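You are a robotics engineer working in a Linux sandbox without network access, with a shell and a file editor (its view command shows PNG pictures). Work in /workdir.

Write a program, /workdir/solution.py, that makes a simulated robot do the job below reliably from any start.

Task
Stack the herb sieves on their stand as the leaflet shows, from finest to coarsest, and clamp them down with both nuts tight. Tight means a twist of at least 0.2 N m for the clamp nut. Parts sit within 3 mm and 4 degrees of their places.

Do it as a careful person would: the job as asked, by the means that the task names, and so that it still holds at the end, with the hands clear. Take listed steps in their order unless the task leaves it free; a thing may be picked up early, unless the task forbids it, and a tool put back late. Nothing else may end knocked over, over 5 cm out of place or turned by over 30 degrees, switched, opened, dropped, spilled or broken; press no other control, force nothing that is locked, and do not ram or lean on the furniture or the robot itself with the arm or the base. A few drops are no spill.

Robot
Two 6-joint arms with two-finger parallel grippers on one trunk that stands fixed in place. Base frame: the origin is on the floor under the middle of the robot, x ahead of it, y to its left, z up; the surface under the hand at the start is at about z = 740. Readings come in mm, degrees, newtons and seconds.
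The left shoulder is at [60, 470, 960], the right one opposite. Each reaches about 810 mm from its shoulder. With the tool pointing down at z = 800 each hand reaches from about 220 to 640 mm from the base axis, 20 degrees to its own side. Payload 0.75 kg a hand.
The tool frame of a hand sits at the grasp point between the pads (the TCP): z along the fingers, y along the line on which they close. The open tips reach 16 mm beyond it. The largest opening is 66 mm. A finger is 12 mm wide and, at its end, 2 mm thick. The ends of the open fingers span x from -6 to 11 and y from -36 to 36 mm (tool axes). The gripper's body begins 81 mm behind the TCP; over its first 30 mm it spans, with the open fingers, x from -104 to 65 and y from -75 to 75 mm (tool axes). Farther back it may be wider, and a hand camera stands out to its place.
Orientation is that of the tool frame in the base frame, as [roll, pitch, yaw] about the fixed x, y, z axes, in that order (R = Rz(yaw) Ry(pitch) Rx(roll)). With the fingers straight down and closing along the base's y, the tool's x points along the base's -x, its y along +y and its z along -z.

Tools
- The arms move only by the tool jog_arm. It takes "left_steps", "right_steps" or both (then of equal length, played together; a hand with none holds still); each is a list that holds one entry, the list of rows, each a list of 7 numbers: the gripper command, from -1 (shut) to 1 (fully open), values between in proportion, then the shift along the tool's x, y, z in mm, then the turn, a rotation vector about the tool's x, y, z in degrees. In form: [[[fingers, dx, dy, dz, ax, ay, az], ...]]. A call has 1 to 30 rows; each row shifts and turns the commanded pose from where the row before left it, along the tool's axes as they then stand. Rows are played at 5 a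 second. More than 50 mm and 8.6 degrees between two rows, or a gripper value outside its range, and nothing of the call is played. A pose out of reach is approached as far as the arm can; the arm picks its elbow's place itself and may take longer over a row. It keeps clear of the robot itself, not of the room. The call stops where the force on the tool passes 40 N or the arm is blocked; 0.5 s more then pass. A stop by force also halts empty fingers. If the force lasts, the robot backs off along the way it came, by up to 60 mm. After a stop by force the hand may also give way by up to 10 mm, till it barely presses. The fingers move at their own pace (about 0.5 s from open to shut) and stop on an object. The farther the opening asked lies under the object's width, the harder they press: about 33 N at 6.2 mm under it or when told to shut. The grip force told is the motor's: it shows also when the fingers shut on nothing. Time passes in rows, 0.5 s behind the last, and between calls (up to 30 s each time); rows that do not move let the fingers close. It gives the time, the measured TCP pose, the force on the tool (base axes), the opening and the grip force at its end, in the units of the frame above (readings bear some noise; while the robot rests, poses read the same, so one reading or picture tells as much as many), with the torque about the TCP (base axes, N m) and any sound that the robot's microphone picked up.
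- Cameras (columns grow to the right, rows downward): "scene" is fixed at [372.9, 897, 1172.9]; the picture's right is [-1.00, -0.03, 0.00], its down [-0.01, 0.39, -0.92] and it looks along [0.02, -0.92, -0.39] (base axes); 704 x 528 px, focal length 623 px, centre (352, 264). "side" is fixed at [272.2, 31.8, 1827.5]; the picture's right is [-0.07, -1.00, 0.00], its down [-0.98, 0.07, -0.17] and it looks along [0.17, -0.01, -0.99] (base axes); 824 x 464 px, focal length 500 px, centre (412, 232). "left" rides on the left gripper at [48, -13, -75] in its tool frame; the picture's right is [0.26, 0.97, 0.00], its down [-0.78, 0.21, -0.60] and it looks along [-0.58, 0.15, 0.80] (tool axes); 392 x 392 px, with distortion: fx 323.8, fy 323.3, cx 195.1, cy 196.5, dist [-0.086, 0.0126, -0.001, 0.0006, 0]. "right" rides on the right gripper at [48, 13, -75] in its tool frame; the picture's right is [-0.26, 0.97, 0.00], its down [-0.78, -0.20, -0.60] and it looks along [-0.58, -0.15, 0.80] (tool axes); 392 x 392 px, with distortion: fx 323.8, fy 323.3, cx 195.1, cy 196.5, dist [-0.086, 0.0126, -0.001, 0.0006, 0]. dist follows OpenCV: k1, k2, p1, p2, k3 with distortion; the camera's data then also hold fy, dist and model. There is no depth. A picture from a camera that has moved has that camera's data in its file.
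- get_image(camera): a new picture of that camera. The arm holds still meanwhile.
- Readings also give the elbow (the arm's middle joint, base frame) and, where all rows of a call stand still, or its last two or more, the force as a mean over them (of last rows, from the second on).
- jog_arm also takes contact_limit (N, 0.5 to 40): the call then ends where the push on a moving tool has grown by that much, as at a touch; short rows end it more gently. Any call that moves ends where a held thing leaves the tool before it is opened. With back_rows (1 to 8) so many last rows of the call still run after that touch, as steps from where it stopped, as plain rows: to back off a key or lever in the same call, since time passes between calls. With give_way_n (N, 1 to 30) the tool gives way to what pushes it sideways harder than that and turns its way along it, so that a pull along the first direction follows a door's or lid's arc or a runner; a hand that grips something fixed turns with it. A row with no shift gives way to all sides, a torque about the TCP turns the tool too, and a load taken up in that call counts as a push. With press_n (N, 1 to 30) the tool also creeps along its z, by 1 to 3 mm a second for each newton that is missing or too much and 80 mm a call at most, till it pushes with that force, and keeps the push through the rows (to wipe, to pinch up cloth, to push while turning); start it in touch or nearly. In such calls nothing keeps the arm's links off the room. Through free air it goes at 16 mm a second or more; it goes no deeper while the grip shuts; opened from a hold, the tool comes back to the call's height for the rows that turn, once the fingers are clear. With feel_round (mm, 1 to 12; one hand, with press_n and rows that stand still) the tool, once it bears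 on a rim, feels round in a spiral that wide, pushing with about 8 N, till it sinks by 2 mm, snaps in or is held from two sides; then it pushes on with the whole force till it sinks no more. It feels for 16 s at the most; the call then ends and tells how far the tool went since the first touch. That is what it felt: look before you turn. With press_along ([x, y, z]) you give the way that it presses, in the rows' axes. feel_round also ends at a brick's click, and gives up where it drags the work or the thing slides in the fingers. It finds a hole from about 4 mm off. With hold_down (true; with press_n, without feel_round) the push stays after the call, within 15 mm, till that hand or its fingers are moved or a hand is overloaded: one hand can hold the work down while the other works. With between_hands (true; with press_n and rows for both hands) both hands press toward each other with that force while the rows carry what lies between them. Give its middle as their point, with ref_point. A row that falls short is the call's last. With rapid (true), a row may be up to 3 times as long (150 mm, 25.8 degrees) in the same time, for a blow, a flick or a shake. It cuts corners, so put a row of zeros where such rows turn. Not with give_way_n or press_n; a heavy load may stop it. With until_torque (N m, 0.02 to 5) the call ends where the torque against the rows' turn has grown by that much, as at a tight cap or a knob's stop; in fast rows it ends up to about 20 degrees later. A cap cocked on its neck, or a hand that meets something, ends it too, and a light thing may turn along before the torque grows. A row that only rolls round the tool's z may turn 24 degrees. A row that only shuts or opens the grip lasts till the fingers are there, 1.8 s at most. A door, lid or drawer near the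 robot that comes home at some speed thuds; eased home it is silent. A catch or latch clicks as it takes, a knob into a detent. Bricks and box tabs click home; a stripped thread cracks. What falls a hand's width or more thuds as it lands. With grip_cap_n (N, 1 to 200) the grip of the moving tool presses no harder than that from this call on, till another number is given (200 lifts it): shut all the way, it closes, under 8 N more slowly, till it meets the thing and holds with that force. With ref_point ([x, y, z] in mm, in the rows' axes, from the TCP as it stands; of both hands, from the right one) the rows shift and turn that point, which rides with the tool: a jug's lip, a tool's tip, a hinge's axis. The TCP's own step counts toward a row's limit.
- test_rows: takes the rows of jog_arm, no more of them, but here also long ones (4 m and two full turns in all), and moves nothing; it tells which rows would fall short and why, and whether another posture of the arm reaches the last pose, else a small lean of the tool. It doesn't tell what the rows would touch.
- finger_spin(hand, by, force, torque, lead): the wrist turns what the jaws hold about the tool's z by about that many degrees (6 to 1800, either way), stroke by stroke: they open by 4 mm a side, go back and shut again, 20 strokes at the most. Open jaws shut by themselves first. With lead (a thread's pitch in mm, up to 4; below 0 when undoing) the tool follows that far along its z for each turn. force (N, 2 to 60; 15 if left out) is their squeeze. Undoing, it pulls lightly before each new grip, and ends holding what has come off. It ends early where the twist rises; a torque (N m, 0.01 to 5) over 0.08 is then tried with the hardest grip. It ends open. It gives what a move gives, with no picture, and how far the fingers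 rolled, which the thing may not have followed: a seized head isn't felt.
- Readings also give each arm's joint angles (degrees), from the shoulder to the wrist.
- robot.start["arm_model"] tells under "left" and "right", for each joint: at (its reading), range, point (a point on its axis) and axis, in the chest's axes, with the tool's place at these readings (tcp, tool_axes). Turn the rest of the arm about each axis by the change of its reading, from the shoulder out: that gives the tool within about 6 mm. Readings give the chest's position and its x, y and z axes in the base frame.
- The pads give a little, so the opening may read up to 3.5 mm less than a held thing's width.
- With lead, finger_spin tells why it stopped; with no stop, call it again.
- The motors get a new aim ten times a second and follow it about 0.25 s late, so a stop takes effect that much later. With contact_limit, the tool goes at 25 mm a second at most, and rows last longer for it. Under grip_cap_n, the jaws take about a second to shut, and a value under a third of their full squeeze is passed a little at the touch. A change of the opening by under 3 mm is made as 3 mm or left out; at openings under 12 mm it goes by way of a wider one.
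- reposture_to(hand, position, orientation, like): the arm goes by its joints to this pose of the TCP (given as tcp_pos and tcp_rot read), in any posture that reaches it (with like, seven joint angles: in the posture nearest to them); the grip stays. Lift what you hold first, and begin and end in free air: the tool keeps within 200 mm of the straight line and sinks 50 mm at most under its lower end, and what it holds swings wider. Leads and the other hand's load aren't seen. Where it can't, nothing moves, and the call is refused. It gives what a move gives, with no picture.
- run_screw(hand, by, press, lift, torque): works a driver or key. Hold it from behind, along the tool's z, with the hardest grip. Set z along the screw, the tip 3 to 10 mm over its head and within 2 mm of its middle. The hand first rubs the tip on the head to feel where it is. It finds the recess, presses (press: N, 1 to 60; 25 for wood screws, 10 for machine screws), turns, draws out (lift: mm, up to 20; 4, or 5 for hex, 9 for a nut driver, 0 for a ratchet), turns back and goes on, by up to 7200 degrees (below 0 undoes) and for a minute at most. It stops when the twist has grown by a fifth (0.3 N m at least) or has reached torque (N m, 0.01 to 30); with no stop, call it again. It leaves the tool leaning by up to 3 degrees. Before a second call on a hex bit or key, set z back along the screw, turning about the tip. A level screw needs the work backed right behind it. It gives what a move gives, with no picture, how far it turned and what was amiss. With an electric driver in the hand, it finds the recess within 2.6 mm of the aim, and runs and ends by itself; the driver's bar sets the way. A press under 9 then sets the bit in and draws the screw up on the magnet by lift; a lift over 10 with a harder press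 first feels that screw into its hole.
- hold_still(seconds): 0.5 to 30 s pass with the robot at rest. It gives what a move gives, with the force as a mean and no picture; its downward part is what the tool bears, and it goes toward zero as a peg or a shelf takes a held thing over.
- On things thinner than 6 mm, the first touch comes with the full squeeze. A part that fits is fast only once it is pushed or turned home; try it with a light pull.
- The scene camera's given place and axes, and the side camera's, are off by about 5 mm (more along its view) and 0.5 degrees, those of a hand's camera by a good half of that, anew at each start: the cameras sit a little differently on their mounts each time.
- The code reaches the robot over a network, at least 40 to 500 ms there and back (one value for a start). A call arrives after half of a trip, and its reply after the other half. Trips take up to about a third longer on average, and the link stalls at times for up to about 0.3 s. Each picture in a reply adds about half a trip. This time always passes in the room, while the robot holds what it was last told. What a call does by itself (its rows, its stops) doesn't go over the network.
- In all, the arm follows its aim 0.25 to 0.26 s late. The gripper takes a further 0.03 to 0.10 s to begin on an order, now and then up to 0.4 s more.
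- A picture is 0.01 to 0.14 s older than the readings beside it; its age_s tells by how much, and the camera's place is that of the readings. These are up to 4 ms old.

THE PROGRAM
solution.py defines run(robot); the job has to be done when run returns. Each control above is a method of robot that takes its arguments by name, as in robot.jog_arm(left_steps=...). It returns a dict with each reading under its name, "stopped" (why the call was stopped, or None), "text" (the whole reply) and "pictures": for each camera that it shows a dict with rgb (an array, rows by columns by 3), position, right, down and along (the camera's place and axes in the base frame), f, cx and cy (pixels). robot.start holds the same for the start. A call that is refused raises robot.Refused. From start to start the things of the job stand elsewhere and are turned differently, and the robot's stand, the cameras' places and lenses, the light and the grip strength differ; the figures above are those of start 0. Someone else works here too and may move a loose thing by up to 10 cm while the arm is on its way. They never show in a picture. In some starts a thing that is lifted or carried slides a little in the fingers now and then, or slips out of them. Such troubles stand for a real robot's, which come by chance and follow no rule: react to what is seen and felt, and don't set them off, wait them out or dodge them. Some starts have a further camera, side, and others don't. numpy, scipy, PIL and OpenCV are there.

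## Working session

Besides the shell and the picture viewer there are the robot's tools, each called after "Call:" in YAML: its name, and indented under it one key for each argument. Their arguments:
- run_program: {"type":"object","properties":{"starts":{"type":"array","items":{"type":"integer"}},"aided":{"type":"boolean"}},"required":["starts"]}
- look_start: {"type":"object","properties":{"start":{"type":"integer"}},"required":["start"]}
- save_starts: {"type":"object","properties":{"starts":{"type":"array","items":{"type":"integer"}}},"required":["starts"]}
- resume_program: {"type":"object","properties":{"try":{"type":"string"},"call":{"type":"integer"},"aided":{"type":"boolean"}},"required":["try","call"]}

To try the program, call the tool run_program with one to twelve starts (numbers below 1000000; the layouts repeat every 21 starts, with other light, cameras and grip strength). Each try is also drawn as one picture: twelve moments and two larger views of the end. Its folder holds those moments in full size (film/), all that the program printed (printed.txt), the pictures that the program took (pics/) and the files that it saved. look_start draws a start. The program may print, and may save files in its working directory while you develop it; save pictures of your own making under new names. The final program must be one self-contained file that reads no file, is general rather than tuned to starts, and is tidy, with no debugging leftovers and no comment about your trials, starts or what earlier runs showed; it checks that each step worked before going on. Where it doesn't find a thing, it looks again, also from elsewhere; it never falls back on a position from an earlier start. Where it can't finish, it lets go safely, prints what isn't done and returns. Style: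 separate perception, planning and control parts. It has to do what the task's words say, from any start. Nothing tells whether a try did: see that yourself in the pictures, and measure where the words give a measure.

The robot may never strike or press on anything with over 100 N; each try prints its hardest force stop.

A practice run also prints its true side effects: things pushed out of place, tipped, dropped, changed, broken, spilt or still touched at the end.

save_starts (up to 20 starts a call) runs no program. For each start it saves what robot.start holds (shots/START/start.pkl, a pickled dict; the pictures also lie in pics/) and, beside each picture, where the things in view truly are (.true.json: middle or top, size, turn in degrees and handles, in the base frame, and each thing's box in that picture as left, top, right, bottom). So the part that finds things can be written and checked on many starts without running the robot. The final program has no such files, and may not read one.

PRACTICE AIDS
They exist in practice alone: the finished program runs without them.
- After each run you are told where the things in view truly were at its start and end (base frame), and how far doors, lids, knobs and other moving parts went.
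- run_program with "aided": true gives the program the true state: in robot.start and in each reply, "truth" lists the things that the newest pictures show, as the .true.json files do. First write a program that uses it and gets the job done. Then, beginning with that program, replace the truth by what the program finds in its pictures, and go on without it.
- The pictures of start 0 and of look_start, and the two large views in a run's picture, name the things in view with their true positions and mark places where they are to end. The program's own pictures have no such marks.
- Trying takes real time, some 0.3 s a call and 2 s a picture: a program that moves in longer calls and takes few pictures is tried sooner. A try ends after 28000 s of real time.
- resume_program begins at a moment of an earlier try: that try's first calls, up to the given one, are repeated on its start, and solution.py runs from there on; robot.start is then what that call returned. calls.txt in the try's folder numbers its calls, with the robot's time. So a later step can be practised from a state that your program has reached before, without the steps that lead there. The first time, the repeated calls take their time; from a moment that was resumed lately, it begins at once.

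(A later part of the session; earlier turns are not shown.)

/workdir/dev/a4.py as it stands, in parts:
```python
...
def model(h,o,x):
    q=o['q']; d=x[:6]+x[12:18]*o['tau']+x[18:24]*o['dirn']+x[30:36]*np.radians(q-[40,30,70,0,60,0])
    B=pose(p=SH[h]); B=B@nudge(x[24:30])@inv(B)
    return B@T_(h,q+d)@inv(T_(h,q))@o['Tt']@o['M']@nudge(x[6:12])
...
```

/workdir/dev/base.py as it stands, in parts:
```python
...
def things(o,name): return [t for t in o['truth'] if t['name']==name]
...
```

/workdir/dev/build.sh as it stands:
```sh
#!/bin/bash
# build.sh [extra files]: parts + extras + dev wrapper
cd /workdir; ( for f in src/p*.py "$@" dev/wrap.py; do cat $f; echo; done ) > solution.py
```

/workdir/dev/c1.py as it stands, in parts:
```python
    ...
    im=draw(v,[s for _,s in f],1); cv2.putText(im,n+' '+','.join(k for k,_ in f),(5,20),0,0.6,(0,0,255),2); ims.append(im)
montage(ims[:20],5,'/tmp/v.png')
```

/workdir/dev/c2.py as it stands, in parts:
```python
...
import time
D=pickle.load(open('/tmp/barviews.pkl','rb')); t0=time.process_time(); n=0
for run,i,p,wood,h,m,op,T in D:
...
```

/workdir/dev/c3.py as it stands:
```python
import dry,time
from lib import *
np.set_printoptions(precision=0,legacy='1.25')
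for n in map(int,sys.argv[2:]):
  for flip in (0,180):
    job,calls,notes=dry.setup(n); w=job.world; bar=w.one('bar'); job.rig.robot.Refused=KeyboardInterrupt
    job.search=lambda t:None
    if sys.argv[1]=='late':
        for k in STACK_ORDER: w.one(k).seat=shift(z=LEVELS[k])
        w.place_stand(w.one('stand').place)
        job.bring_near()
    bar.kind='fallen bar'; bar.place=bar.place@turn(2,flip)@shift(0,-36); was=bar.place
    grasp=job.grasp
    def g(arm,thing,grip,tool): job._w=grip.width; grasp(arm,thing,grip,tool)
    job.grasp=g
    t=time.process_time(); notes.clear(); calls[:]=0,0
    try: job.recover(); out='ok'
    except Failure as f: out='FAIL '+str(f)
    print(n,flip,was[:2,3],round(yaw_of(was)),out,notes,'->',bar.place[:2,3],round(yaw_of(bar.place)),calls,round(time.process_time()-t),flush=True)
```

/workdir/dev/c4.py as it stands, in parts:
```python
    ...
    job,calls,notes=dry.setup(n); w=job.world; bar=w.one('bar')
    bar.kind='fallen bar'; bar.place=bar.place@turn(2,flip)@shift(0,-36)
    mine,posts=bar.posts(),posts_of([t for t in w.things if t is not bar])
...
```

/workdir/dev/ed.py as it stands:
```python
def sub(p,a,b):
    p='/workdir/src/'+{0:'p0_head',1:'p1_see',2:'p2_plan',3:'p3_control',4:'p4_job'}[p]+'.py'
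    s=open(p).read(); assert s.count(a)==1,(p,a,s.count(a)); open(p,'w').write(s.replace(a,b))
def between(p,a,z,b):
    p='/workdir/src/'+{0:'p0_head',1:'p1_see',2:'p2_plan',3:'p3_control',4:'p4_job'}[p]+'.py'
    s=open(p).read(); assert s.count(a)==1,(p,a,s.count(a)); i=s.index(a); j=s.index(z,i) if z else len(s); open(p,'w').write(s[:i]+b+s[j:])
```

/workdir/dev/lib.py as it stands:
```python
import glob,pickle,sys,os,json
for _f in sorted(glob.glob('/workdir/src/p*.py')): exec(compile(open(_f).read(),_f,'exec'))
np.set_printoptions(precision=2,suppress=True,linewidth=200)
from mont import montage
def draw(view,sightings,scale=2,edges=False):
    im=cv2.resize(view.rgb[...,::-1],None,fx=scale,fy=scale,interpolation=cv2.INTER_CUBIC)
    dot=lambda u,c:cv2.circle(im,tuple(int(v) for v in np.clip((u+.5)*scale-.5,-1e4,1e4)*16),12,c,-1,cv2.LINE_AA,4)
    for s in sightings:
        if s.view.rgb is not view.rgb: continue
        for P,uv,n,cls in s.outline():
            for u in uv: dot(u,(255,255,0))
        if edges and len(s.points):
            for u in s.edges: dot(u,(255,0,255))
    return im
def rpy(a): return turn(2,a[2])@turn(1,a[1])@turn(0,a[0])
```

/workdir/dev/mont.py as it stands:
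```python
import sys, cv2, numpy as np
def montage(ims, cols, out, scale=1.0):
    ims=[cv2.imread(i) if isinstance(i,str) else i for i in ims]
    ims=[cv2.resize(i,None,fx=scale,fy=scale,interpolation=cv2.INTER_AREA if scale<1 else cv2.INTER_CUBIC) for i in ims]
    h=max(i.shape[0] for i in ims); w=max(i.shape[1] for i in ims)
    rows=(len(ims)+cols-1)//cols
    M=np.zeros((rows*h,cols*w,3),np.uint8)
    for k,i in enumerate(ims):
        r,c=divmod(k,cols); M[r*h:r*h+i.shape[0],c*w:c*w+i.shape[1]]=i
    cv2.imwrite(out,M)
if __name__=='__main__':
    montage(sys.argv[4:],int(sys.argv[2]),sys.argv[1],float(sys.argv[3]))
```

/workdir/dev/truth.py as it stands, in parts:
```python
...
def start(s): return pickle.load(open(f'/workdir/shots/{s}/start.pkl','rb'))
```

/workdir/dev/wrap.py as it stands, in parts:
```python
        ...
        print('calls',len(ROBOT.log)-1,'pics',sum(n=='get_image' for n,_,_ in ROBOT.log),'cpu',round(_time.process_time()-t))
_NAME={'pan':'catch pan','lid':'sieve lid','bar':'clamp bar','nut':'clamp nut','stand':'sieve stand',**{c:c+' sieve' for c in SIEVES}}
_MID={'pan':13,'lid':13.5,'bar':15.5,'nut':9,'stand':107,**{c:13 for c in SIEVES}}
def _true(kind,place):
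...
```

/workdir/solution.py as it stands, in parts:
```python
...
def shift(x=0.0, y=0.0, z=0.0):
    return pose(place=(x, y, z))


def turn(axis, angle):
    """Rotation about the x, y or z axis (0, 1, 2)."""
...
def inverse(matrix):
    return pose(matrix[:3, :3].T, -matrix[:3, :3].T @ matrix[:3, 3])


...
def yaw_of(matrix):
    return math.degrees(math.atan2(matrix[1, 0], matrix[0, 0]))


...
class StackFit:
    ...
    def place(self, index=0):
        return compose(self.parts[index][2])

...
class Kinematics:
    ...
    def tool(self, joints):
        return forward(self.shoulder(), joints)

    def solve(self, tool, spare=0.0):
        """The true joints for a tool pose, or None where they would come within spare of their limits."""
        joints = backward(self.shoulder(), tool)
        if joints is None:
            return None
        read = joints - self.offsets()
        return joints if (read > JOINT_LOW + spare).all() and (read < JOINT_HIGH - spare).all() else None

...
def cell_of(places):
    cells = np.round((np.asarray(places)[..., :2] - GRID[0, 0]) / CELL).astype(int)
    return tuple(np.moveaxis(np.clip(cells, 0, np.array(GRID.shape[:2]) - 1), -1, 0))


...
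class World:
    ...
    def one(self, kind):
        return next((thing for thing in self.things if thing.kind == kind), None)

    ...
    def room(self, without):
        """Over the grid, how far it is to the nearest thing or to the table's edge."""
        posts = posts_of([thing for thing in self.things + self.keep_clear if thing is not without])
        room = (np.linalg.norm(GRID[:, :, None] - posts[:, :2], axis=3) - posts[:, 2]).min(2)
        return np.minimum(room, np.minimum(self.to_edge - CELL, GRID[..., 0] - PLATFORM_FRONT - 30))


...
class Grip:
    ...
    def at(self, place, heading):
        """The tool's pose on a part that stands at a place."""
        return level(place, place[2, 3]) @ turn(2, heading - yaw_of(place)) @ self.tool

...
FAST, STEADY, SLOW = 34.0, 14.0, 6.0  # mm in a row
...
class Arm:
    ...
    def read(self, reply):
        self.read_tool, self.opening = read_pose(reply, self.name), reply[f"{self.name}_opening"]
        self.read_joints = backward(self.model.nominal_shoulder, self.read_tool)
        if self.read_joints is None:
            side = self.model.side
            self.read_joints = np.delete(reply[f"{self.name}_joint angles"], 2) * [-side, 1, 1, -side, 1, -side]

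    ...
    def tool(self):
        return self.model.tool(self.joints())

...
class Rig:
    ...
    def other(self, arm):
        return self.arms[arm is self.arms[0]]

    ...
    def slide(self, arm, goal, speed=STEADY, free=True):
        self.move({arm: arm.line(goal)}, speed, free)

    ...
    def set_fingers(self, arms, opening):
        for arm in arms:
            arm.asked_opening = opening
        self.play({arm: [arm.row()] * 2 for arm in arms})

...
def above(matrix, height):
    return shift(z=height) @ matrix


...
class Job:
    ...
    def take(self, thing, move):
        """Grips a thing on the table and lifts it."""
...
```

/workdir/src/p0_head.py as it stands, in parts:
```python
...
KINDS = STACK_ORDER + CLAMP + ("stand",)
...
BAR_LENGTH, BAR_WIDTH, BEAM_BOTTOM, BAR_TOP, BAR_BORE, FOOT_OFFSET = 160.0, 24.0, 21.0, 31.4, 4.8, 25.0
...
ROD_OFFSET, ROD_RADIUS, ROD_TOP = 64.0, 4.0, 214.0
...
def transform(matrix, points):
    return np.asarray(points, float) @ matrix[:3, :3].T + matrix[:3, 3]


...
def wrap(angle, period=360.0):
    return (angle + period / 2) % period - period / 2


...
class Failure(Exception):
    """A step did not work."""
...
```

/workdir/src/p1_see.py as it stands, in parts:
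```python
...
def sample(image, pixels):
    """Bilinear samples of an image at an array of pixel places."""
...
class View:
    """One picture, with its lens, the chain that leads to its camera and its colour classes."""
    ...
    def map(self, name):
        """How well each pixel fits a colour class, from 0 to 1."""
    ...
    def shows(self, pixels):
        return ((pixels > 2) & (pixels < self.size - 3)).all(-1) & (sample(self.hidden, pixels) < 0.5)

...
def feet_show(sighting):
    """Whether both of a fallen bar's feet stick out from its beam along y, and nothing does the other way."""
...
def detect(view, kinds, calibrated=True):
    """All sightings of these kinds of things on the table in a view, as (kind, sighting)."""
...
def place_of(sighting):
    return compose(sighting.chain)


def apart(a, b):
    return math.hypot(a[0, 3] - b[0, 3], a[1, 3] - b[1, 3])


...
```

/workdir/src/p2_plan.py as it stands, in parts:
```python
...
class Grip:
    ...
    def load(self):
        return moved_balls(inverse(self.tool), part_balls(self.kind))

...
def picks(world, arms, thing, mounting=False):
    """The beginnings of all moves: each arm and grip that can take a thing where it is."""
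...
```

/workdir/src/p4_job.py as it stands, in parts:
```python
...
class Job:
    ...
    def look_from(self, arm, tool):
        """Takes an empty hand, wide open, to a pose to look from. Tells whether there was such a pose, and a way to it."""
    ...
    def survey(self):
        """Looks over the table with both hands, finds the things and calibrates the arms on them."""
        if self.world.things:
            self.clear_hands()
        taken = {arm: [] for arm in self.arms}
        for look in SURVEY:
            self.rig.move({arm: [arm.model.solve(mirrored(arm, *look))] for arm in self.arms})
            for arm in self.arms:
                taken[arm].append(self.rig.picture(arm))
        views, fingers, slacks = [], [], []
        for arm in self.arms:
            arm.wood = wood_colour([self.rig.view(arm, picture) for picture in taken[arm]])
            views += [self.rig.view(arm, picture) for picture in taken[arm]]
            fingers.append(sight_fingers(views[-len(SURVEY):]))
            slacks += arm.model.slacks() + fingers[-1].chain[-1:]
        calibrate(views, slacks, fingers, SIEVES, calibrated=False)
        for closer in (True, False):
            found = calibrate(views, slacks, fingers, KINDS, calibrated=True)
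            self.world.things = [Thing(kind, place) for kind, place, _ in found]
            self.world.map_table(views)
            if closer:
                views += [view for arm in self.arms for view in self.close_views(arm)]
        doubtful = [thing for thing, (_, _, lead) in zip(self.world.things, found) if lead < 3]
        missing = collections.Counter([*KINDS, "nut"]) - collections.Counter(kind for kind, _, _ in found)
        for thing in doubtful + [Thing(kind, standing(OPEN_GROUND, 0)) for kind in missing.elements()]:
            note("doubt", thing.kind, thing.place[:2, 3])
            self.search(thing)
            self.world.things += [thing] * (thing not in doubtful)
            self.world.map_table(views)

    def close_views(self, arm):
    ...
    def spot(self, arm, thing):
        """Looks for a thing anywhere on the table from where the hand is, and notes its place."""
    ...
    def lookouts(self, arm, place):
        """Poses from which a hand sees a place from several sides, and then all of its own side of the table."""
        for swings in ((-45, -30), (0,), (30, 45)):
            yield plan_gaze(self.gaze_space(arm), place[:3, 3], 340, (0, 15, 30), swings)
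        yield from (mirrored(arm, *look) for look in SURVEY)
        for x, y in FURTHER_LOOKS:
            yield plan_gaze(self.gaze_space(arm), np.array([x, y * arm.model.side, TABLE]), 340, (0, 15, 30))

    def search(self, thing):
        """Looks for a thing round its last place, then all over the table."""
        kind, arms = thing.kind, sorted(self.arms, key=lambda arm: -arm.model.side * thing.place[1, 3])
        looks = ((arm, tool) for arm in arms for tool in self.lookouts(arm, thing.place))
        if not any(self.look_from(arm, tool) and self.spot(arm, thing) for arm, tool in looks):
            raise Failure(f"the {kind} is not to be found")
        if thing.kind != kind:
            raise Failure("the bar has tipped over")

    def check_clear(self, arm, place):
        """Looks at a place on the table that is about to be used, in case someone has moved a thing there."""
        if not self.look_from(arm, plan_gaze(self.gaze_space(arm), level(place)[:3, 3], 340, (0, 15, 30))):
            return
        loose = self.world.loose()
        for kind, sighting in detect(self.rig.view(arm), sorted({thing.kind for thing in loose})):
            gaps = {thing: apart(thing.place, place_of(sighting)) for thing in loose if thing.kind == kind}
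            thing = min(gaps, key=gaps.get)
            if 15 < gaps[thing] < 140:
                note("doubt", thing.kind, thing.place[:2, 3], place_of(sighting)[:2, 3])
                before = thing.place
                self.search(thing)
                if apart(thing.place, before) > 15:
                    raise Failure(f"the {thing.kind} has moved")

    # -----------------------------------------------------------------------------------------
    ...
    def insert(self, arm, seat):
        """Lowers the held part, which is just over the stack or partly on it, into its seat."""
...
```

```bash
cd /workdir/dev; sleep 120; cat /tmp/c2.txt; cat > c5.py <<'P'
from lib import *
D=pickle.load(open('/tmp/barviews.pkl','rb')); want={tuple(l.split()[:2]) for l in open('/tmp/c2.txt')}; ims=[]
for run,i,p,wood,h,m,op,T in D:
    if (run,str(i)) in want:
        v=View(p,wood,[h],[m],op); f=detect(v,['fallen bar'])
        im=draw(v,[s for _,s in f],1); cv2.putText(im,f'{run} {i}',(5,20),0,0.6,(0,0,255),2); ims.append(im)
montage(ims[:12],4,'/tmp/v.png')
P
python3 c5.py
```

```text
033_start31 177 ONLY [659. 384. 740.] [400.0, -195.0, 755.0] 73 92 across 5
033_start31 184 ONLY [672. 407. 740.] [400.0, -195.0, 755.0] 84 92 across 1
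```

View /tmp/v.png

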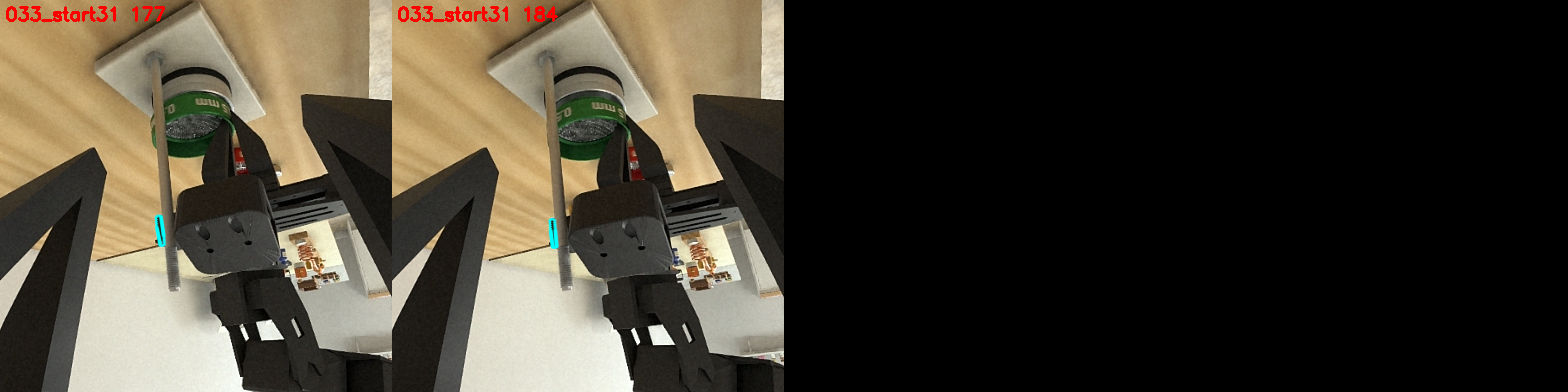

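```bash
cd /workdir && cat /tmp/c2.txt; python3 - <<'P'
import sys; sys.path.insert(0,'/workdir/dev')
from ed import *
between(1,'def feet_show(sighting):','def looks_real','''def feet_show(sighting):
    """Whether a fallen bar's feet stick out from its beam along y, and nothing does beside them or the other way."""
    def slate(xs, side):
        pixels = view.pixels(transform(place_of(sighting), [(x, side * BEAM_BOTTOM, BAR_WIDTH * 2 / 3) for x in xs]))
        return sample(view.map("slate"), pixels) * view.shows(pixels)

    view, feet = sighting.view, (FOOT_OFFSET, -FOOT_OFFSET)
    return slate(feet, 1).min() > 0.6 and max(*slate(feet, -1), *slate((ROD_OFFSET, -ROD_OFFSET), 1)) < 0.4


''')
P
cd dev; python3 c1.py 469 503 | grep -v '^[0-9]*_[a-z]* [0-9.]* $'; python3 c5.py; timeout 400 python3 c3.py late 0 2 3 5 8 11 12 13 14
```

```text
033_start31 177 ONLY [659. 384. 740.] [400.0, -195.0, 755.0] 73 92 across 5
033_start31 184 ONLY [672. 407. 740.] [400.0, -195.0, 755.0] 84 92 across 1
469_left 0.3 | fallen bar [477. 233. 741.] -50.7 73 92 across 4
471_left 0.3 | fallen bar [478. 232. 746.] -50.7 81 92 across -13
473_left 0.3 | fallen bar [484. 231. 746.] -50.7 79 92 across -21
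475_left 0.3 | fallen bar [483. 217. 745.] -51.0 80 92 across -23
480_left 0.4 | bar [581. 215. 580.] 129.7 39 51 across 18
482_left 0.3 | fallen bar [488. 238. 746.] -51.0 71 83 across -18
486_left 0.3 | fallen bar [473. 253. 747.] -50.9 58 74 across 27
491_left 1.5 | bar [1028.  615.  623.] -5.5 82 92 across -23
495_left 0.9 | fallen bar [474. 219. 747.] -50.6 76 92 across -29
499_left 0.5 | bar [1095.  640.  633.] 177.0 83 92 across 49
501_left 0.7 | fallen bar [483. 233. 737.] -50.9 60 79 across -8
503_left 1.0 | bar [538. 232. 672.] 129.5 53 64 across 27
0 0 [364. 200.] -90 ok ['handover left 0 [348. 221. 878.] 35 0 1.9718491773445364'] -> [290. 160.] 90 [26, 185] 2
0 180 [436. 200.] 90 ok ['handover left 0 [ 340. -117.  878.] 35 0 2.389686894958248'] -> [ 330. -170.] 135 [27, 197] 3
2 0 [640. 254.] 0 ok ['handover left 10 [348. 219. 878.] 35 0 1.9196000836413822'] -> [290. 160.] 90 [25, 176] 2
2 180 [640. 326.] 180 ok ['handover left 0 [ 340. -117.  878.] 35 0 2.390748157162892'] -> [ 330. -170.] 135 [26, 210] 5
3 0 [620. 184.] 0 ok ['handover left 10 [348. 219. 878.] 35 0 1.912590114416043'] -> [290. 160.] 90 [25, 176] 2
3 180 [620. 256.] 180 ok ['handover left 0 [ 340. -117.  878.] 35 0 2.390148756773643'] -> [ 330. -170.] 135 [27, 211] 4
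5 0 [ 596. -360.] 90 ok ['handover right 0 [340. 117. 878.] 35 0 2.3895227937559778'] -> [330. 180.] -90 [25, 179] 6
5 180 [ 524. -360.] -90 ok ['handover right 0 [ 320. -223.  958.] 35 0 2.47303952769152'] -> [ 290. -150.] -90 [23, 152] 1
8 0 [ 400. -236.] 0 ok ['handover right 0 [340. 117. 878.] 35 0 2.3905032788541067'] -> [310. 180.] 90 [28, 228] 4
8 180 [ 400. -164.] 180 ok ['handover right 0 [ 348. -221.  878.] 35 0 1.9848665349329906'] -> [ 290. -160.] -90 [26, 195] 2
11 0 [375. 175.] -45 ok ['handover left 0 [348. 221. 878.] 35 0 1.9783359378783913'] -> [290. 160.] 90 [26, 189] 3
11 180 [425. 225.] 135 ok ['handover left 0 [ 340. -117.  878.] 35 0 2.390584040038681'] -> [ 330. -170.] 135 [27, 201] 4
12 0 [367. 338.] 8 ok ['handover left 0 [348. 221. 878.] 35 0 2.001722028850449'] -> [290. 160.] 90 [23, 170] 2
12 180 [357. 410.] -172 ok ['handover left 0 [ 340. -117.  878.] 35 0 2.389850750224809'] -> [ 370. -190.] 90 [23, 174] 4
13 0 [600. 314.] 0 ok ['handover left 0 [348. 221. 878.] 35 0 1.9773728179734507'] -> [290. 160.] 90 [25, 174] 2
13 180 [600. 386.] 180 ok ['handover left 0 [ 340. -117.  878.] 35 0 2.3910161828564'] -> [ 330. -170.] 135 [26, 211] 4
14 0 [364. 200.] -90 ok ['handover left 0 [348. 221. 878.] 35 0 1.9715052612532349'] -> [290. 160.] 90 [26, 185] 2
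14 180 [436. 200.] 90 ok ['handover left 0 [348. 221. 878.] 35 0 1.9715052612532349'] -> [290. 160.] 90 [26, 209] 2
```

```bash
cd /workdir && cat > dev/topple.py <<'P'
# dev: topple the bar, then let the job recover
def _bar():
    ROBOT.get_image(camera='side' if 'side' in ROBOT.start['pictures'] else 'scene')
    return [(t['centre'],t['tilt'],t['yaw']) for t in ROBOT.truth or [] if t['name']=='clamp bar']
def topple(s,sign):
    bar=s.world.one('bar'); room=s.world.room(without=bar)
    def space(side): return min(room[cell_of(transform(bar.place,(x,side*y,0)))] for x in(-70,0,70) for y in (30,55))
    move=min(picks(s.world,s.arms,bar,True),key=lambda m:m.cost); arm=move.arm
    if space(sign)<20 and space(-sign)>space(sign): sign=-sign
    s.take(bar,move)
    for roll in (42,35):
        axis=bar.place@shift(0,10*sign,0); tool=move.grip.at(bar.place,yaw_of(move.pick@inverse(move.grip.tool)))
        goal=above(axis@turn(0,-roll*sign)@inverse(axis)@tool,14)
        if arm.model.solve(goal) is not None: break
    s.rig.slide(arm,above(goal,30)); s.rig.slide(arm,goal,SLOW)
    s.rig.set_fingers([arm],66); s.held[arm]=None; s.rig.slide(arm,arm.tool()@shift(z=-50)); s.rig.slide(arm,above(arm.tool(),40))
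    bar.lost=True; print(len(ROBOT.log)-1,'TOPPLED',sign,_bar())
def told(s): print(len(ROBOT.log)-1,'NOW',s.world.things[KINDS.index('bar')].place[:3,3],_bar())
_rest=Job.put_aside
def put_aside(s,arm):
    print(len(ROBOT.log)-1,'aside',arm.name,arm.opening,_bar()); ROBOT.get_image(camera='scene'); _rest(s,arm)
_grasp=Job.grasp
def grasp(s,arm,thing,grip,tool):
    if s.held[s.rig.other(arm)]: ROBOT.get_image(camera='scene'); ROBOT.get_image(camera=arm.name); print(len(ROBOT.log)-1,'meet',transform(tool@inverse(grip.tool),(0,0,15.7)),_bar())
    _grasp(s,arm,thing,grip,tool)
Job.topple,Job.told,Job.put_aside,Job.grasp=topple,told,put_aside,grasp
Job.steps=lambda s:[('survey',s.survey)]+[x for sign in (1,-1,1) for x in (('topple',s.topple,sign),('told',s.told))]
P
dev/build.sh dev/topple.py; python3 -c "import ast;ast.parse(open('solution.py').read())"; cat /tmp/c2.txt
```

```text
033_start31 177 ONLY [659. 384. 740.] [400.0, -195.0, 755.0] 73 92 across 5
033_start31 184 ONLY [672. 407. 740.] [400.0, -195.0, 755.0] 84 92 across 1
034_start38 43 both [449.  84. 738.] [431.0, 71.0, 755.0] 66 80 across 53
035_start21 26 both [396.  75. 738.] [383.0, 93.0, 755.0] 63 77 across 52
035_start26 6 ONLY [ 676. -178.  740.] [653.0, -165.0, 755.0] 51 68 across 45
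```

Call:
run_program:
  starts: [125,1]
  aided: true

```text
start 125: the program ran to its end; ended at 199 s after 84 calls; force stops 0; side effects: none; picture: runs/042_start125/film.png
truly, at the start (base frame, mm): catch pan middle [388.0, -134.0, 753.0], turned 84.0 degrees; green sieve middle [441.0, 173.0, 753.0], turned -101.0 degrees; red sieve middle [385.0, 286.0, 753.0], turned 94.0 degrees; blue sieve middle [641.0, -133.0, 753.0], turned -84.0 degrees; yellow sieve middle [623.0, 350.0, 753.0], turned -71.0 degrees; purple sieve middle [629.0, 185.0, 753.0], turned -80.0 degrees; orange sieve middle [532.0, -162.0, 753.0], turned -87.0 degrees; sieve lid middle [670.0, -253.0, 753.0], turned 71.0 degrees; clamp bar middle [471.0, 13.0, 755.0], turned 99.0 degrees; clamp nut middle [336.0, 58.0, 749.0], turned -121.0 degrees; clamp nut middle [508.0, -332.0, 749.0], turned 137.0 degrees; sieve stand middle [570.0, 30.0, 847.0], turned -90.0 degrees
truly, at the end (base frame, mm): catch pan middle [388.0, -134.0, 753.0], turned 84.0 degrees; green sieve middle [441.0, 173.0, 753.0], turned -101.0 degrees; red sieve middle [385.0, 286.0, 753.0], turned 94.0 degrees; blue sieve middle [641.0, -133.0, 753.0], turned -84.0 degrees; yellow sieve middle [623.0, 350.0, 753.0], turned -71.0 degrees; purple sieve middle [629.0, 185.0, 753.0], turned -80.0 degrees; orange sieve middle [532.0, -162.0, 753.0], turned -87.0 degrees; sieve lid middle [670.0, -253.0, 753.0], turned 71.0 degrees; clamp bar middle [497.0, 16.0, 752.0], turned 91.0 degrees; clamp nut middle [336.0, 58.0, 749.0], turned -121.0 degrees; clamp nut middle [508.0, -332.0, 749.0], turned 137.0 degrees; sieve stand middle [570.0, 30.0, 847.0], turned -90.0 degrees; leaflet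 middle [863.0, -100.0, 873.0], turned -94.0 degrees
61 TOPPLED 1 [([468.0, 10.0, 755.0], 0, 98.0)]
64 NOW [469.2   8.6 740. ] [([468.0, 10.0, 755.0], 0, 98.0)]
Trying again, because a move was stopped: stopped in row 7 (left hand): the held thing left the tool; the commanded pose is now the measured one.
Trying again, because the bar has tipped over.
~~~~~~~~~~~~~~^^^^^^^^^^^^^^^^^^
  File "solution.py", line 2158, in spot_on_stack
    seen = self.sight_part(thing, thing.aim, arms, Slack(*np.array((2, 2, 2.5, 2.5, 2.5, thing.kind == "bar")) * loose))
  File "solution.py", line 2150, in sight_part
    report("seated", thing.kind, seen.sightings, seen.place(), "stand", compose(seen.stand))
    ~~~~~~^^^^^^^^^^^^^^^^^^^^^^^^^^^^^^^^^^^^^^^^^^^^^^^^^^^^^^^^^^^^^^^^^^^^^^^^^^^^^^^^^^
  File "solution.py", line 2524, in report
    e,t=_true(kind,place); line=f'  {tag} {kind} '+' '.join(f'{s.hits()}/{s.expected}' for s in sightings[:1])+f' all {sum(s.hits() for s in sightings)}/{sum(s.expected for s in sightings)}'
        ~~~~~^^^^^^^^^^^^
  File "solution.py", line 2520, in _true
    c=transform(place,[0,0,_MID[kind]]); T=[t for t in ROBOT.truth or [] if t['name']==_NAME[kind]]
                           ~~~~^^^^^^
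KeyError: 'fallen bar'

calls 84 pics 34 cpu 52

start 1: the program ran to its end; ended at 148 s after 68 calls; force stops 0; side effects: none; picture: runs/042_start1/film.png
truly, at the start (base frame, mm): catch pan middle [348.0, -248.0, 753.0], turned -172.0 degrees; green sieve middle [355.0, 24.0, 753.0], turned -48.0 degrees; red sieve middle [337.0, 168.0, 753.0], turned -49.0 degrees; blue sieve middle [650.0, -183.0, 753.0], turned -166.0 degrees; yellow sieve middle [727.0, 233.0, 753.0], turned 84.0 degrees; purple sieve middle [621.0, 154.0, 753.0], turned -174.0 degrees; orange sieve middle [349.0, -382.0, 753.0], turned -34.0 degrees; sieve lid middle [626.0, -299.0, 753.0], turned -92.0 degrees; clamp bar middle [372.0, -132.0, 755.0], turned 155.0 degrees; clamp nut middle [514.0, 354.0, 749.0], turned -29.0 degrees; clamp nut middle [572.0, -427.0, 749.0], turned -87.0 degrees; sieve stand middle [570.0, -20.0, 847.0], turned -90.0 degrees
truly, at the end (base frame, mm): catch pan middle [348.0, -248.0, 753.0], turned -172.0 degrees; green sieve middle [355.0, 24.0, 753.0], turned -48.0 degrees; red sieve middle [337.0, 168.0, 753.0], turned -49.0 degrees; blue sieve middle [650.0, -183.0, 753.0], turned -166.0 degrees; yellow sieve middle [727.0, 233.0, 753.0], turned 84.0 degrees; purple sieve middle [621.0, 154.0, 753.0], turned -174.0 degrees; orange sieve middle [349.0, -382.0, 753.0], turned -34.0 degrees; sieve lid middle [626.0, -299.0, 753.0], turned -92.0 degrees; clamp bar middle [358.0, -148.0, 752.0], turned 155.0 degrees; clamp nut middle [514.0, 354.0, 749.0], turned -29.0 degrees; clamp nut middle [572.0, -427.0, 749.0], turned -87.0 degrees; sieve stand middle [570.0, -20.0, 847.0], turned -90.0 degrees
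60 TOPPLED 1 [([358.0, -148.0, 752.0], 90, 155.0)]
Trying again, because the bar has tipped over.
lf.stand_up(thing)
    ~~~~~~~~~~~~~^^^^^^^
  File "solution.py", line 2020, in stand_up
    self.take(thing, giving)
    ~~~~~~~~~^^^^^^^^^^^^^^^
  File "solution.py", line 1950, in take
    if not self.confirm(arm, thing):
           ~~~~~~~~~~~~^^^^^^^^^^^^
  File "solution.py", line 1888, in confirm
    report("confirm", thing.kind, [sighting], place_of(sighting))
    ~~~~~~^^^^^^^^^^^^^^^^^^^^^^^^^^^^^^^^^^^^^^^^^^^^^^^^^^^^^^^
  File "solution.py", line 2524, in report
    e,t=_true(kind,place); line=f'  {tag} {kind} '+' '.join(f'{s.hits()}/{s.expected}' for s in sightings[:1])+f' all {sum(s.hits() for s in sightings)}/{sum(s.expected for s in sightings)}'
        ~~~~~^^^^^^^^^^^^
  File "solution.py", line 2520, in _true
    c=transform(place,[0,0,_MID[kind]]); T=[t for t in ROBOT.truth or [] if t['name']==_NAME[kind]]
                           ~~~~^^^^^^
KeyError: 'fallen bar'

calls 68 pics 31 cpu 44
```

```bash
cd /workdir && python3 - <<'P'
import sys; sys.path.insert(0,'/workdir/dev')
from ed import *
sub(1,'BAR_WIDTH * 2 / 3) for x in xs]','BAR_WIDTH / 2) for x in xs]')
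between(4,'    def search(self, thing):','    def check_clear','''    def search(self, thing):
        """Looks for a thing round its last place, then all over the table."""
        for arm in sorted(self.arms, key=lambda arm: -arm.model.side * thing.place[1, 3]):
            if any(self.look_from(arm, tool) and self.spot(arm, thing) for tool in self.lookouts(arm, thing.place)):
                return
        raise Failure(f"the {thing.kind} is not to be found")

    def check_unmoved(self, thing, leeway):
        """Searches for a thing whose place is in doubt. It is a failure if it is not as it was thought to be."""
        kind, place = thing.kind, thing.place
        self.search(thing)
        if thing.kind != kind or apart(thing.place, place) > leeway:
            raise Failure(f"the {kind} has moved")

''')
sub(4,'''                before = thing.place
                self.search(thing)
                if apart(thing.place, before) > 15:
                    raise Failure(f"the {thing.kind} has moved")
''','''                self.check_unmoved(thing, 15)
''')
sub(4,'''            self.search(thing)
            if apart(thing.place, planned) > 6:
                raise Failure(f"the {thing.kind} has moved")
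''','''            self.check_unmoved(thing, 6)
''')
s=open('dev/wrap.py').read()
s=s.replace("'bar':'clamp bar',","'bar':'clamp bar','fallen bar':'clamp bar',").replace("'bar':15.5,","'bar':15.5,'fallen bar':12,")
open('dev/wrap.py','w').write(s)
s=open('dev/topple.py').read()
s=s.replace("for roll in (42,35):","for roll in (52,45,38):")
open('dev/topple.py','w').write(s)
P
dev/build.sh dev/topple.py; cat /tmp/c2.txt
```

```text
033_start31 177 ONLY [659. 384. 740.] [400.0, -195.0, 755.0] 73 92 across 5
033_start31 184 ONLY [672. 407. 740.] [400.0, -195.0, 755.0] 84 92 across 1
034_start38 43 both [449.  84. 738.] [431.0, 71.0, 755.0] 66 80 across 53
035_start21 26 both [396.  75. 738.] [383.0, 93.0, 755.0] 63 77 across 52
035_start26 6 ONLY [ 676. -178.  740.] [653.0, -165.0, 755.0] 51 68 across 45
036_start26 6 ONLY [ 663. -182.  740.] [653.0, -165.0, 755.0] 51 66 across 45
1376 cpu 645.479521899
```

Call:
run_program:
  starts: [125,1]
  aided: true

```text
start 125: the program ran to its end; ended at 490 s after 241 calls; force stops 0; side effects: none; picture: runs/043_start125/film.png
truly, at the start (base frame, mm): catch pan middle [388.0, -134.0, 753.0], turned 84.0 degrees; green sieve middle [441.0, 173.0, 753.0], turned -101.0 degrees; red sieve middle [385.0, 286.0, 753.0], turned 94.0 degrees; blue sieve middle [641.0, -133.0, 753.0], turned -84.0 degrees; yellow sieve middle [623.0, 350.0, 753.0], turned -71.0 degrees; purple sieve middle [629.0, 185.0, 753.0], turned -80.0 degrees; orange sieve middle [532.0, -162.0, 753.0], turned -87.0 degrees; sieve lid middle [670.0, -253.0, 753.0], turned 71.0 degrees; clamp bar middle [471.0, 13.0, 755.0], turned 99.0 degrees; clamp nut middle [336.0, 58.0, 749.0], turned -121.0 degrees; clamp nut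 middle [508.0, -332.0, 749.0], turned 137.0 degrees; sieve stand middle [570.0, 30.0, 847.0], turned -90.0 degrees
truly, at the end (base frame, mm): catch pan middle [388.0, -134.0, 753.0], turned 84.0 degrees; green sieve middle [441.0, 173.0, 753.0], turned -101.0 degrees; red sieve middle [385.0, 286.0, 753.0], turned 94.0 degrees; blue sieve middle [641.0, -133.0, 753.0], turned -84.0 degrees; yellow sieve middle [623.0, 350.0, 753.0], turned -71.0 degrees; purple sieve middle [629.0, 185.0, 753.0], turned -80.0 degrees; orange sieve middle [532.0, -162.0, 753.0], turned -87.0 degrees; sieve lid middle [670.0, -253.0, 753.0], turned 71.0 degrees; clamp bar middle [311.0, -170.0, 755.0], turned -87.0 degrees; clamp nut middle [336.0, 58.0, 749.0], turned -121.0 degrees; clamp nut middle [508.0, -332.0, 749.0], turned 137.0 degrees; sieve stand middle [570.0, 30.0, 847.0], turned -90.0 degrees
64 TOPPLED 1 [([455.0, 12.0, 752.0], 90, 97.0)]
88 meet [345.3 172.  857.5] [([344.0, 173.0, 861.0], 45, 90.0)]
95 aside right 23.2 [([343.0, 174.0, 859.0], 45, 89.0)]
106 NOW [320. 140. 740.] [([321.0, 142.0, 755.0], 0, 45.0)]
Trying again, because an arm cannot reach far enough.
Trying again, because the bar has moved.
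143 meet [315.4   2.  869.3] [([314.0, 2.0, 867.0], 65, 90.0)]
149 aside right 23.5 [([316.0, 2.0, 867.0], 64, 90.0)]
177 TOPPLED -1 [([340.0, 0.0, 755.0], 0, 1.0)]
181 NOW [341.1  -1.2 740. ] [([340.0, 0.0, 755.0], 0, 1.0)]
198 TOPPLED -1 [([338.0, -23.0, 752.0], 90, 1.0)]
222 meet [ 345.6 -170.7  858.9] [([344.0, -167.0, 856.0], 45, -90.0)]
228 aside left 23.2 [([345.0, -167.0, 856.0], 45, -90.0)]
240 NOW [ 310. -170.  740.] [([311.0, -170.0, 755.0], 0, -87.0)]
The sieves are stacked and clamped.
calls 241 pics 66 cpu 65

start 1: the program ran to its end; ended at 417 s after 245 calls; force stops 0; side effects: none; picture: runs/043_start1/film.png
truly, at the start (base frame, mm): catch pan middle [348.0, -248.0, 753.0], turned -172.0 degrees; green sieve middle [355.0, 24.0, 753.0], turned -48.0 degrees; red sieve middle [337.0, 168.0, 753.0], turned -49.0 degrees; blue sieve middle [650.0, -183.0, 753.0], turned -166.0 degrees; yellow sieve middle [727.0, 233.0, 753.0], turned 84.0 degrees; purple sieve middle [621.0, 154.0, 753.0], turned -174.0 degrees; orange sieve middle [349.0, -382.0, 753.0], turned -34.0 degrees; sieve lid middle [626.0, -299.0, 753.0], turned -92.0 degrees; clamp bar middle [372.0, -132.0, 755.0], turned 155.0 degrees; clamp nut middle [514.0, 354.0, 749.0], turned -29.0 degrees; clamp nut middle [572.0, -427.0, 749.0], turned -87.0 degrees; sieve stand middle [570.0, -20.0, 847.0], turned -90.0 degrees
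truly, at the end (base frame, mm): catch pan middle [348.0, -248.0, 753.0], turned -172.0 degrees; green sieve middle [355.0, 24.0, 753.0], turned -48.0 degrees; red sieve middle [337.0, 168.0, 753.0], turned -49.0 degrees; blue sieve middle [650.0, -183.0, 753.0], turned -166.0 degrees; yellow sieve middle [727.0, 233.0, 753.0], turned 84.0 degrees; purple sieve middle [621.0, 154.0, 753.0], turned -174.0 degrees; orange sieve middle [349.0, -382.0, 753.0], turned -34.0 degrees; sieve lid middle [626.0, -299.0, 753.0], turned -92.0 degrees; clamp bar middle [337.0, -171.0, 752.0], turned -175.0 degrees; clamp nut middle [514.0, 354.0, 749.0], turned -29.0 degrees; clamp nut middle [572.0, -427.0, 749.0], turned -87.0 degrees
60 TOPPLED 1 [([375.0, -125.0, 755.0], 0, 156.0)]
63 NOW [ 376.9 -130.5  740. ] [([375.0, -125.0, 755.0], 0, 156.0)]
Trying again, because an arm cannot reach far enough.
73 aside right 23.2 [([373.0, -127.0, 806.0], 0, 156.0)]
Trying again, because an arm cannot reach far enough.
93 aside right 23.2 [([373.0, -133.0, 805.0], 38, 154.0)]
Trying again, because an arm cannot reach far enough.
Trying again, because the right hand does not hold the bar.
142 meet [ 345.8 -179.2  934.9] [([342.0, -173.0, 935.0], 45, -119.0)]
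151 aside left 23.4 [([345.0, -175.0, 937.0], 45, -121.0)]
Trying again, because an arm cannot reach far enough.
Trying again, because the right hand does not hold the bar.
207 meet [ 315.4 -167.7  863.5] [([317.0, -164.0, 864.0], 65, -89.0)]
212 aside right 23.2 [([316.0, -165.0, 866.0], 65, -90.0)]
Trying again, because an arm cannot reach far enough.
Stopped because the right hand does not hold the bar. Not done: topple, told, topple, told.
calls 245 pics 62 cpu 46
```

```bash
cd /workdir && cut -c1-170 runs/043_start1/report.txt; echo; cut -c1-170 runs/043_start125/report.txt
```

```text
45 # doubt pan [ 349.7 -250.9]
47 # cp
50  confirm bar 80/81 all 80/81 | err [ 2.4 -5.4 -0.7] at [372.0, -132.0, 755.0] tilt 0
61 # cp
64 # cp
67  confirm bar 76/81 all 76/81 | err [ 2.6 -5.6 -0.8] at [375.0, -125.0, 755.0] tilt 0
72 #   ! an arm cannot reach far enough
77  hand bar 40/40 all 40/40 | err [ 2.5 -5.1 -1.3] at [378.0, -125.0, 807.0] tilt 0
86  confirm bar 78/78 all 78/78 | err [ 2.1 -4.7 -0.3] at [377.0, -124.0, 755.0] tilt 0
92 #   ! an arm cannot reach far enough
97  hand bar 40/40 all 40/40 | err [ 2.6 -5.6 -1.4] at [360.0, -141.0, 804.0] tilt 2
105  confirm bar 80/81 all 80/81 | err [ 2.8 -6.  -0.6] at [367.0, -144.0, 755.0] tilt 0
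113 #   ! an arm cannot reach far enough
117  confirm bar 44/83 all 44/83 | err [ 3.8 -2.4  4.1] at [364.0, -153.0, 752.0] tilt 90
121 #   ! the right hand does not hold the bar
126 # handover right 0 [ 319.7 -223.2  957.7] 28 0 2.454585792717813
129  confirm fallen bar 57/92 all 57/92 | err [ 7.4  2.5 -0.8] at [361.0, -159.0, 752.0] tilt 90
135  hand fallen bar 13/16 all 13/16 | err [ 7.5  3.5 -0.5] at [361.0, -161.0, 800.0] tilt 90
156  hand bar 46/46 all 46/46 | err [ 1.8 -3.9 -5.6] at [342.0, -138.0, 810.0] tilt 1
165  confirm bar 78/81 all 78/81 | err [ 1.9 -5.2 -0.5] at [341.0, -134.0, 755.0] tilt 0
173 #   ! an arm cannot reach far enough
177  confirm bar 46/81 all 46/81 | err [ -5.1 -10.    2.9] at [351.0, -128.0, 752.0] tilt 90
184 #   ! the right hand does not hold the bar
189 # handover left 20 [ 318.8 -121.   884. ] 28 0 1.6500786247688155
192  confirm fallen bar 61/92 all 61/92 | err [ 8.6  3.3 -0.6] at [363.0, -116.0, 752.0] tilt 90
199  hand fallen bar 14/20 all 14/20 | err [7.6 2.1 0.5] at [363.0, -114.0, 795.0] tilt 90
218  hand bar 44/45 all 44/45 | err [ 2.4 -5.  -2.2] at [337.0, -167.0, 813.0] tilt 1
226  confirm bar 80/81 all 80/81 | err [ 2.9 -5.1 -0.6] at [336.0, -165.0, 755.0] tilt 0
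234 #   ! an arm cannot reach far enough
238  confirm bar 51/81 all 51/81 | err [ 0.8 -1.6  3.8] at [337.0, -165.0, 752.0] tilt 90
241 #   ! the right hand does not hold the bar

46 # doubt nut [337.6  58.2]
48 # cp
51  confirm bar 78/78 all 78/78 | err [ 0.9 -2.   0.7] at [471.0, 13.0, 755.0] tilt 0
65 # cp
69 # handover left 10 [348.4 219.1 878.4] 35 0 1.9303363412764571
72  confirm fallen bar 58/92 all 58/92 | err [-8.3 -5.8 -0.1] at [455.0, 12.0, 752.0] tilt 90
80  hand fallen bar 18/23 all 18/23 | err [-7.6 -3.2 -3. ] at [453.0, 13.0, 797.0] tilt 90
101  hand bar 54/57 all 54/57 | err [-0.4  0.   1. ] at [324.0, 142.0, 812.0] tilt 2
107 # cp
111  confirm bar 77/78 all 77/78 | err [ 0.3 -2.7  0.8] at [321.0, 142.0, 755.0] tilt 0
122 #   ! an arm cannot reach far enough
126  confirm bar 31/78 all 31/78 | err [-3.8  4.7  3.5] at [327.0, 133.0, 752.0] tilt 90
129 #   ! the bar has moved
129 # handover left 0 [319.4  51.2 882.7] 35 0 2.0192669080189116
132  confirm fallen bar 66/92 all 66/92 | err [ 8.7 -8.6  0.9] at [327.0, 133.0, 752.0] tilt 90
137  hand fallen bar 16/18 all 16/18 | err [ 9.1 -8.   2. ] at [326.0, 134.0, 800.0] tilt 90
155  hand bar 47/50 all 47/50 | err [-1.5 -0.2  1. ] at [340.0, -2.0, 801.0] tilt 1
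163  confirm bar 77/78 all 77/78 | err [-0.2 -0.1  1. ] at [342.0, 1.0, 755.0] tilt 0
178 # cp
182 # cp
186  confirm bar 79/80 all 79/80 | err [-0.4  0.4  1.1] at [340.0, 0.0, 755.0] tilt 0
199 # cp
201 # handover right 0 [ 347.7 -221.2  877.7] 35 0 1.9669841093017777
204  confirm fallen bar 54/92 all 54/92 | err [-0.6 -9.2  0.6] at [338.0, -23.0, 752.0] tilt 90
213  hand fallen bar 11/15 all 11/15 | err [ 0.4 -9.3  3.7] at [335.0, -25.0, 796.0] tilt 89
232  hand bar 52/53 all 52/53 | err [ 0.1 -2.1  2. ] at [310.0, -163.0, 797.0] tilt 1
241 # cp
```

```bash
cd /workdir && grep -h "confirm bar" runs/03[3-7]*/report.txt | awk '{split($4,a,"/"); printf "%.2f ", a[1]/a[2]}' | tr ' ' '\n' | sort -n | head -12 | tr '\n' ' '; grep -h "confirm bar" runs/03[3-7]*/report.txt | wc -l; python3 dev/mont.py /tmp/v.png 4 0.55 runs/043_start125/r0072* runs/043_start125/r0080* runs/043_start125/r0204* runs/043_start125/r0213* runs/043_start1/r0129* runs/043_start1/r0135* runs/043_start1/r0199* runs/043_start1/r0117*; ls runs/043_start125/pics | sed -n 1,200p | tr '\n' ' ' | cut -c1-1500
```

```text
0.05 0.80 0.93 0.95 0.96 0.96 0.96 0.98 0.98 0.98 0.99 0.99 34
000_left.json 000_left.png 000_right.json 000_right.png 000_scene.json 000_scene.png 000_side.json 000_side.png 002_left.json 002_left.png 003_right.json 003_right.png 006_left.json 006_left.png 007_right.json 007_right.png 009_left.json 009_left.png 010_right.json 010_right.png 013_left.json 013_left.png 014_right.json 014_right.png 016_left.json 016_left.png 017_right.json 017_right.png 020_left.json 020_left.png 021_right.json 021_right.png 023_left.json 023_left.png 024_right.json 024_right.png 027_left.json 027_left.png 028_right.json 028_right.png 031_left.json 031_left.png 033_left.json 033_left.png 037_left.json 037_left.png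 040_left.json 040_left.png 042_left.json 042_left.png 046_right.json 046_right.png 049_right.json 049_right.png 053_right.json 053_right.png 055_right.json 055_right.png 060_left.json 060_left.png 063_left.json 063_left.png 080_side.json 080_side.png 083_left.json 083_left.png 085_left.json 085_left.png 089_left.json 089_left.png 098_left.json 098_left.png 106_scene.json 106_scene.png 107_right.json 107_right.png 108_side.json 108_side.png 116_side.json 116_side.png 117_scene.json 117_scene.png 121_right.json 121_right.png 128_side.json 128_side.png 133_left.json 133_left.png 150_left.json 150_left.png 153_left.json 153_left.png 157_left.json 157_left.png 162_left.json 162_left.png 168_scene.json 168_scene.png 169_right.json 169_right.png 170_side.json 170_side.png 176_side.json 176_side.png 177_scene.json 177_scene.png 181_right.json 181_right.pn
```

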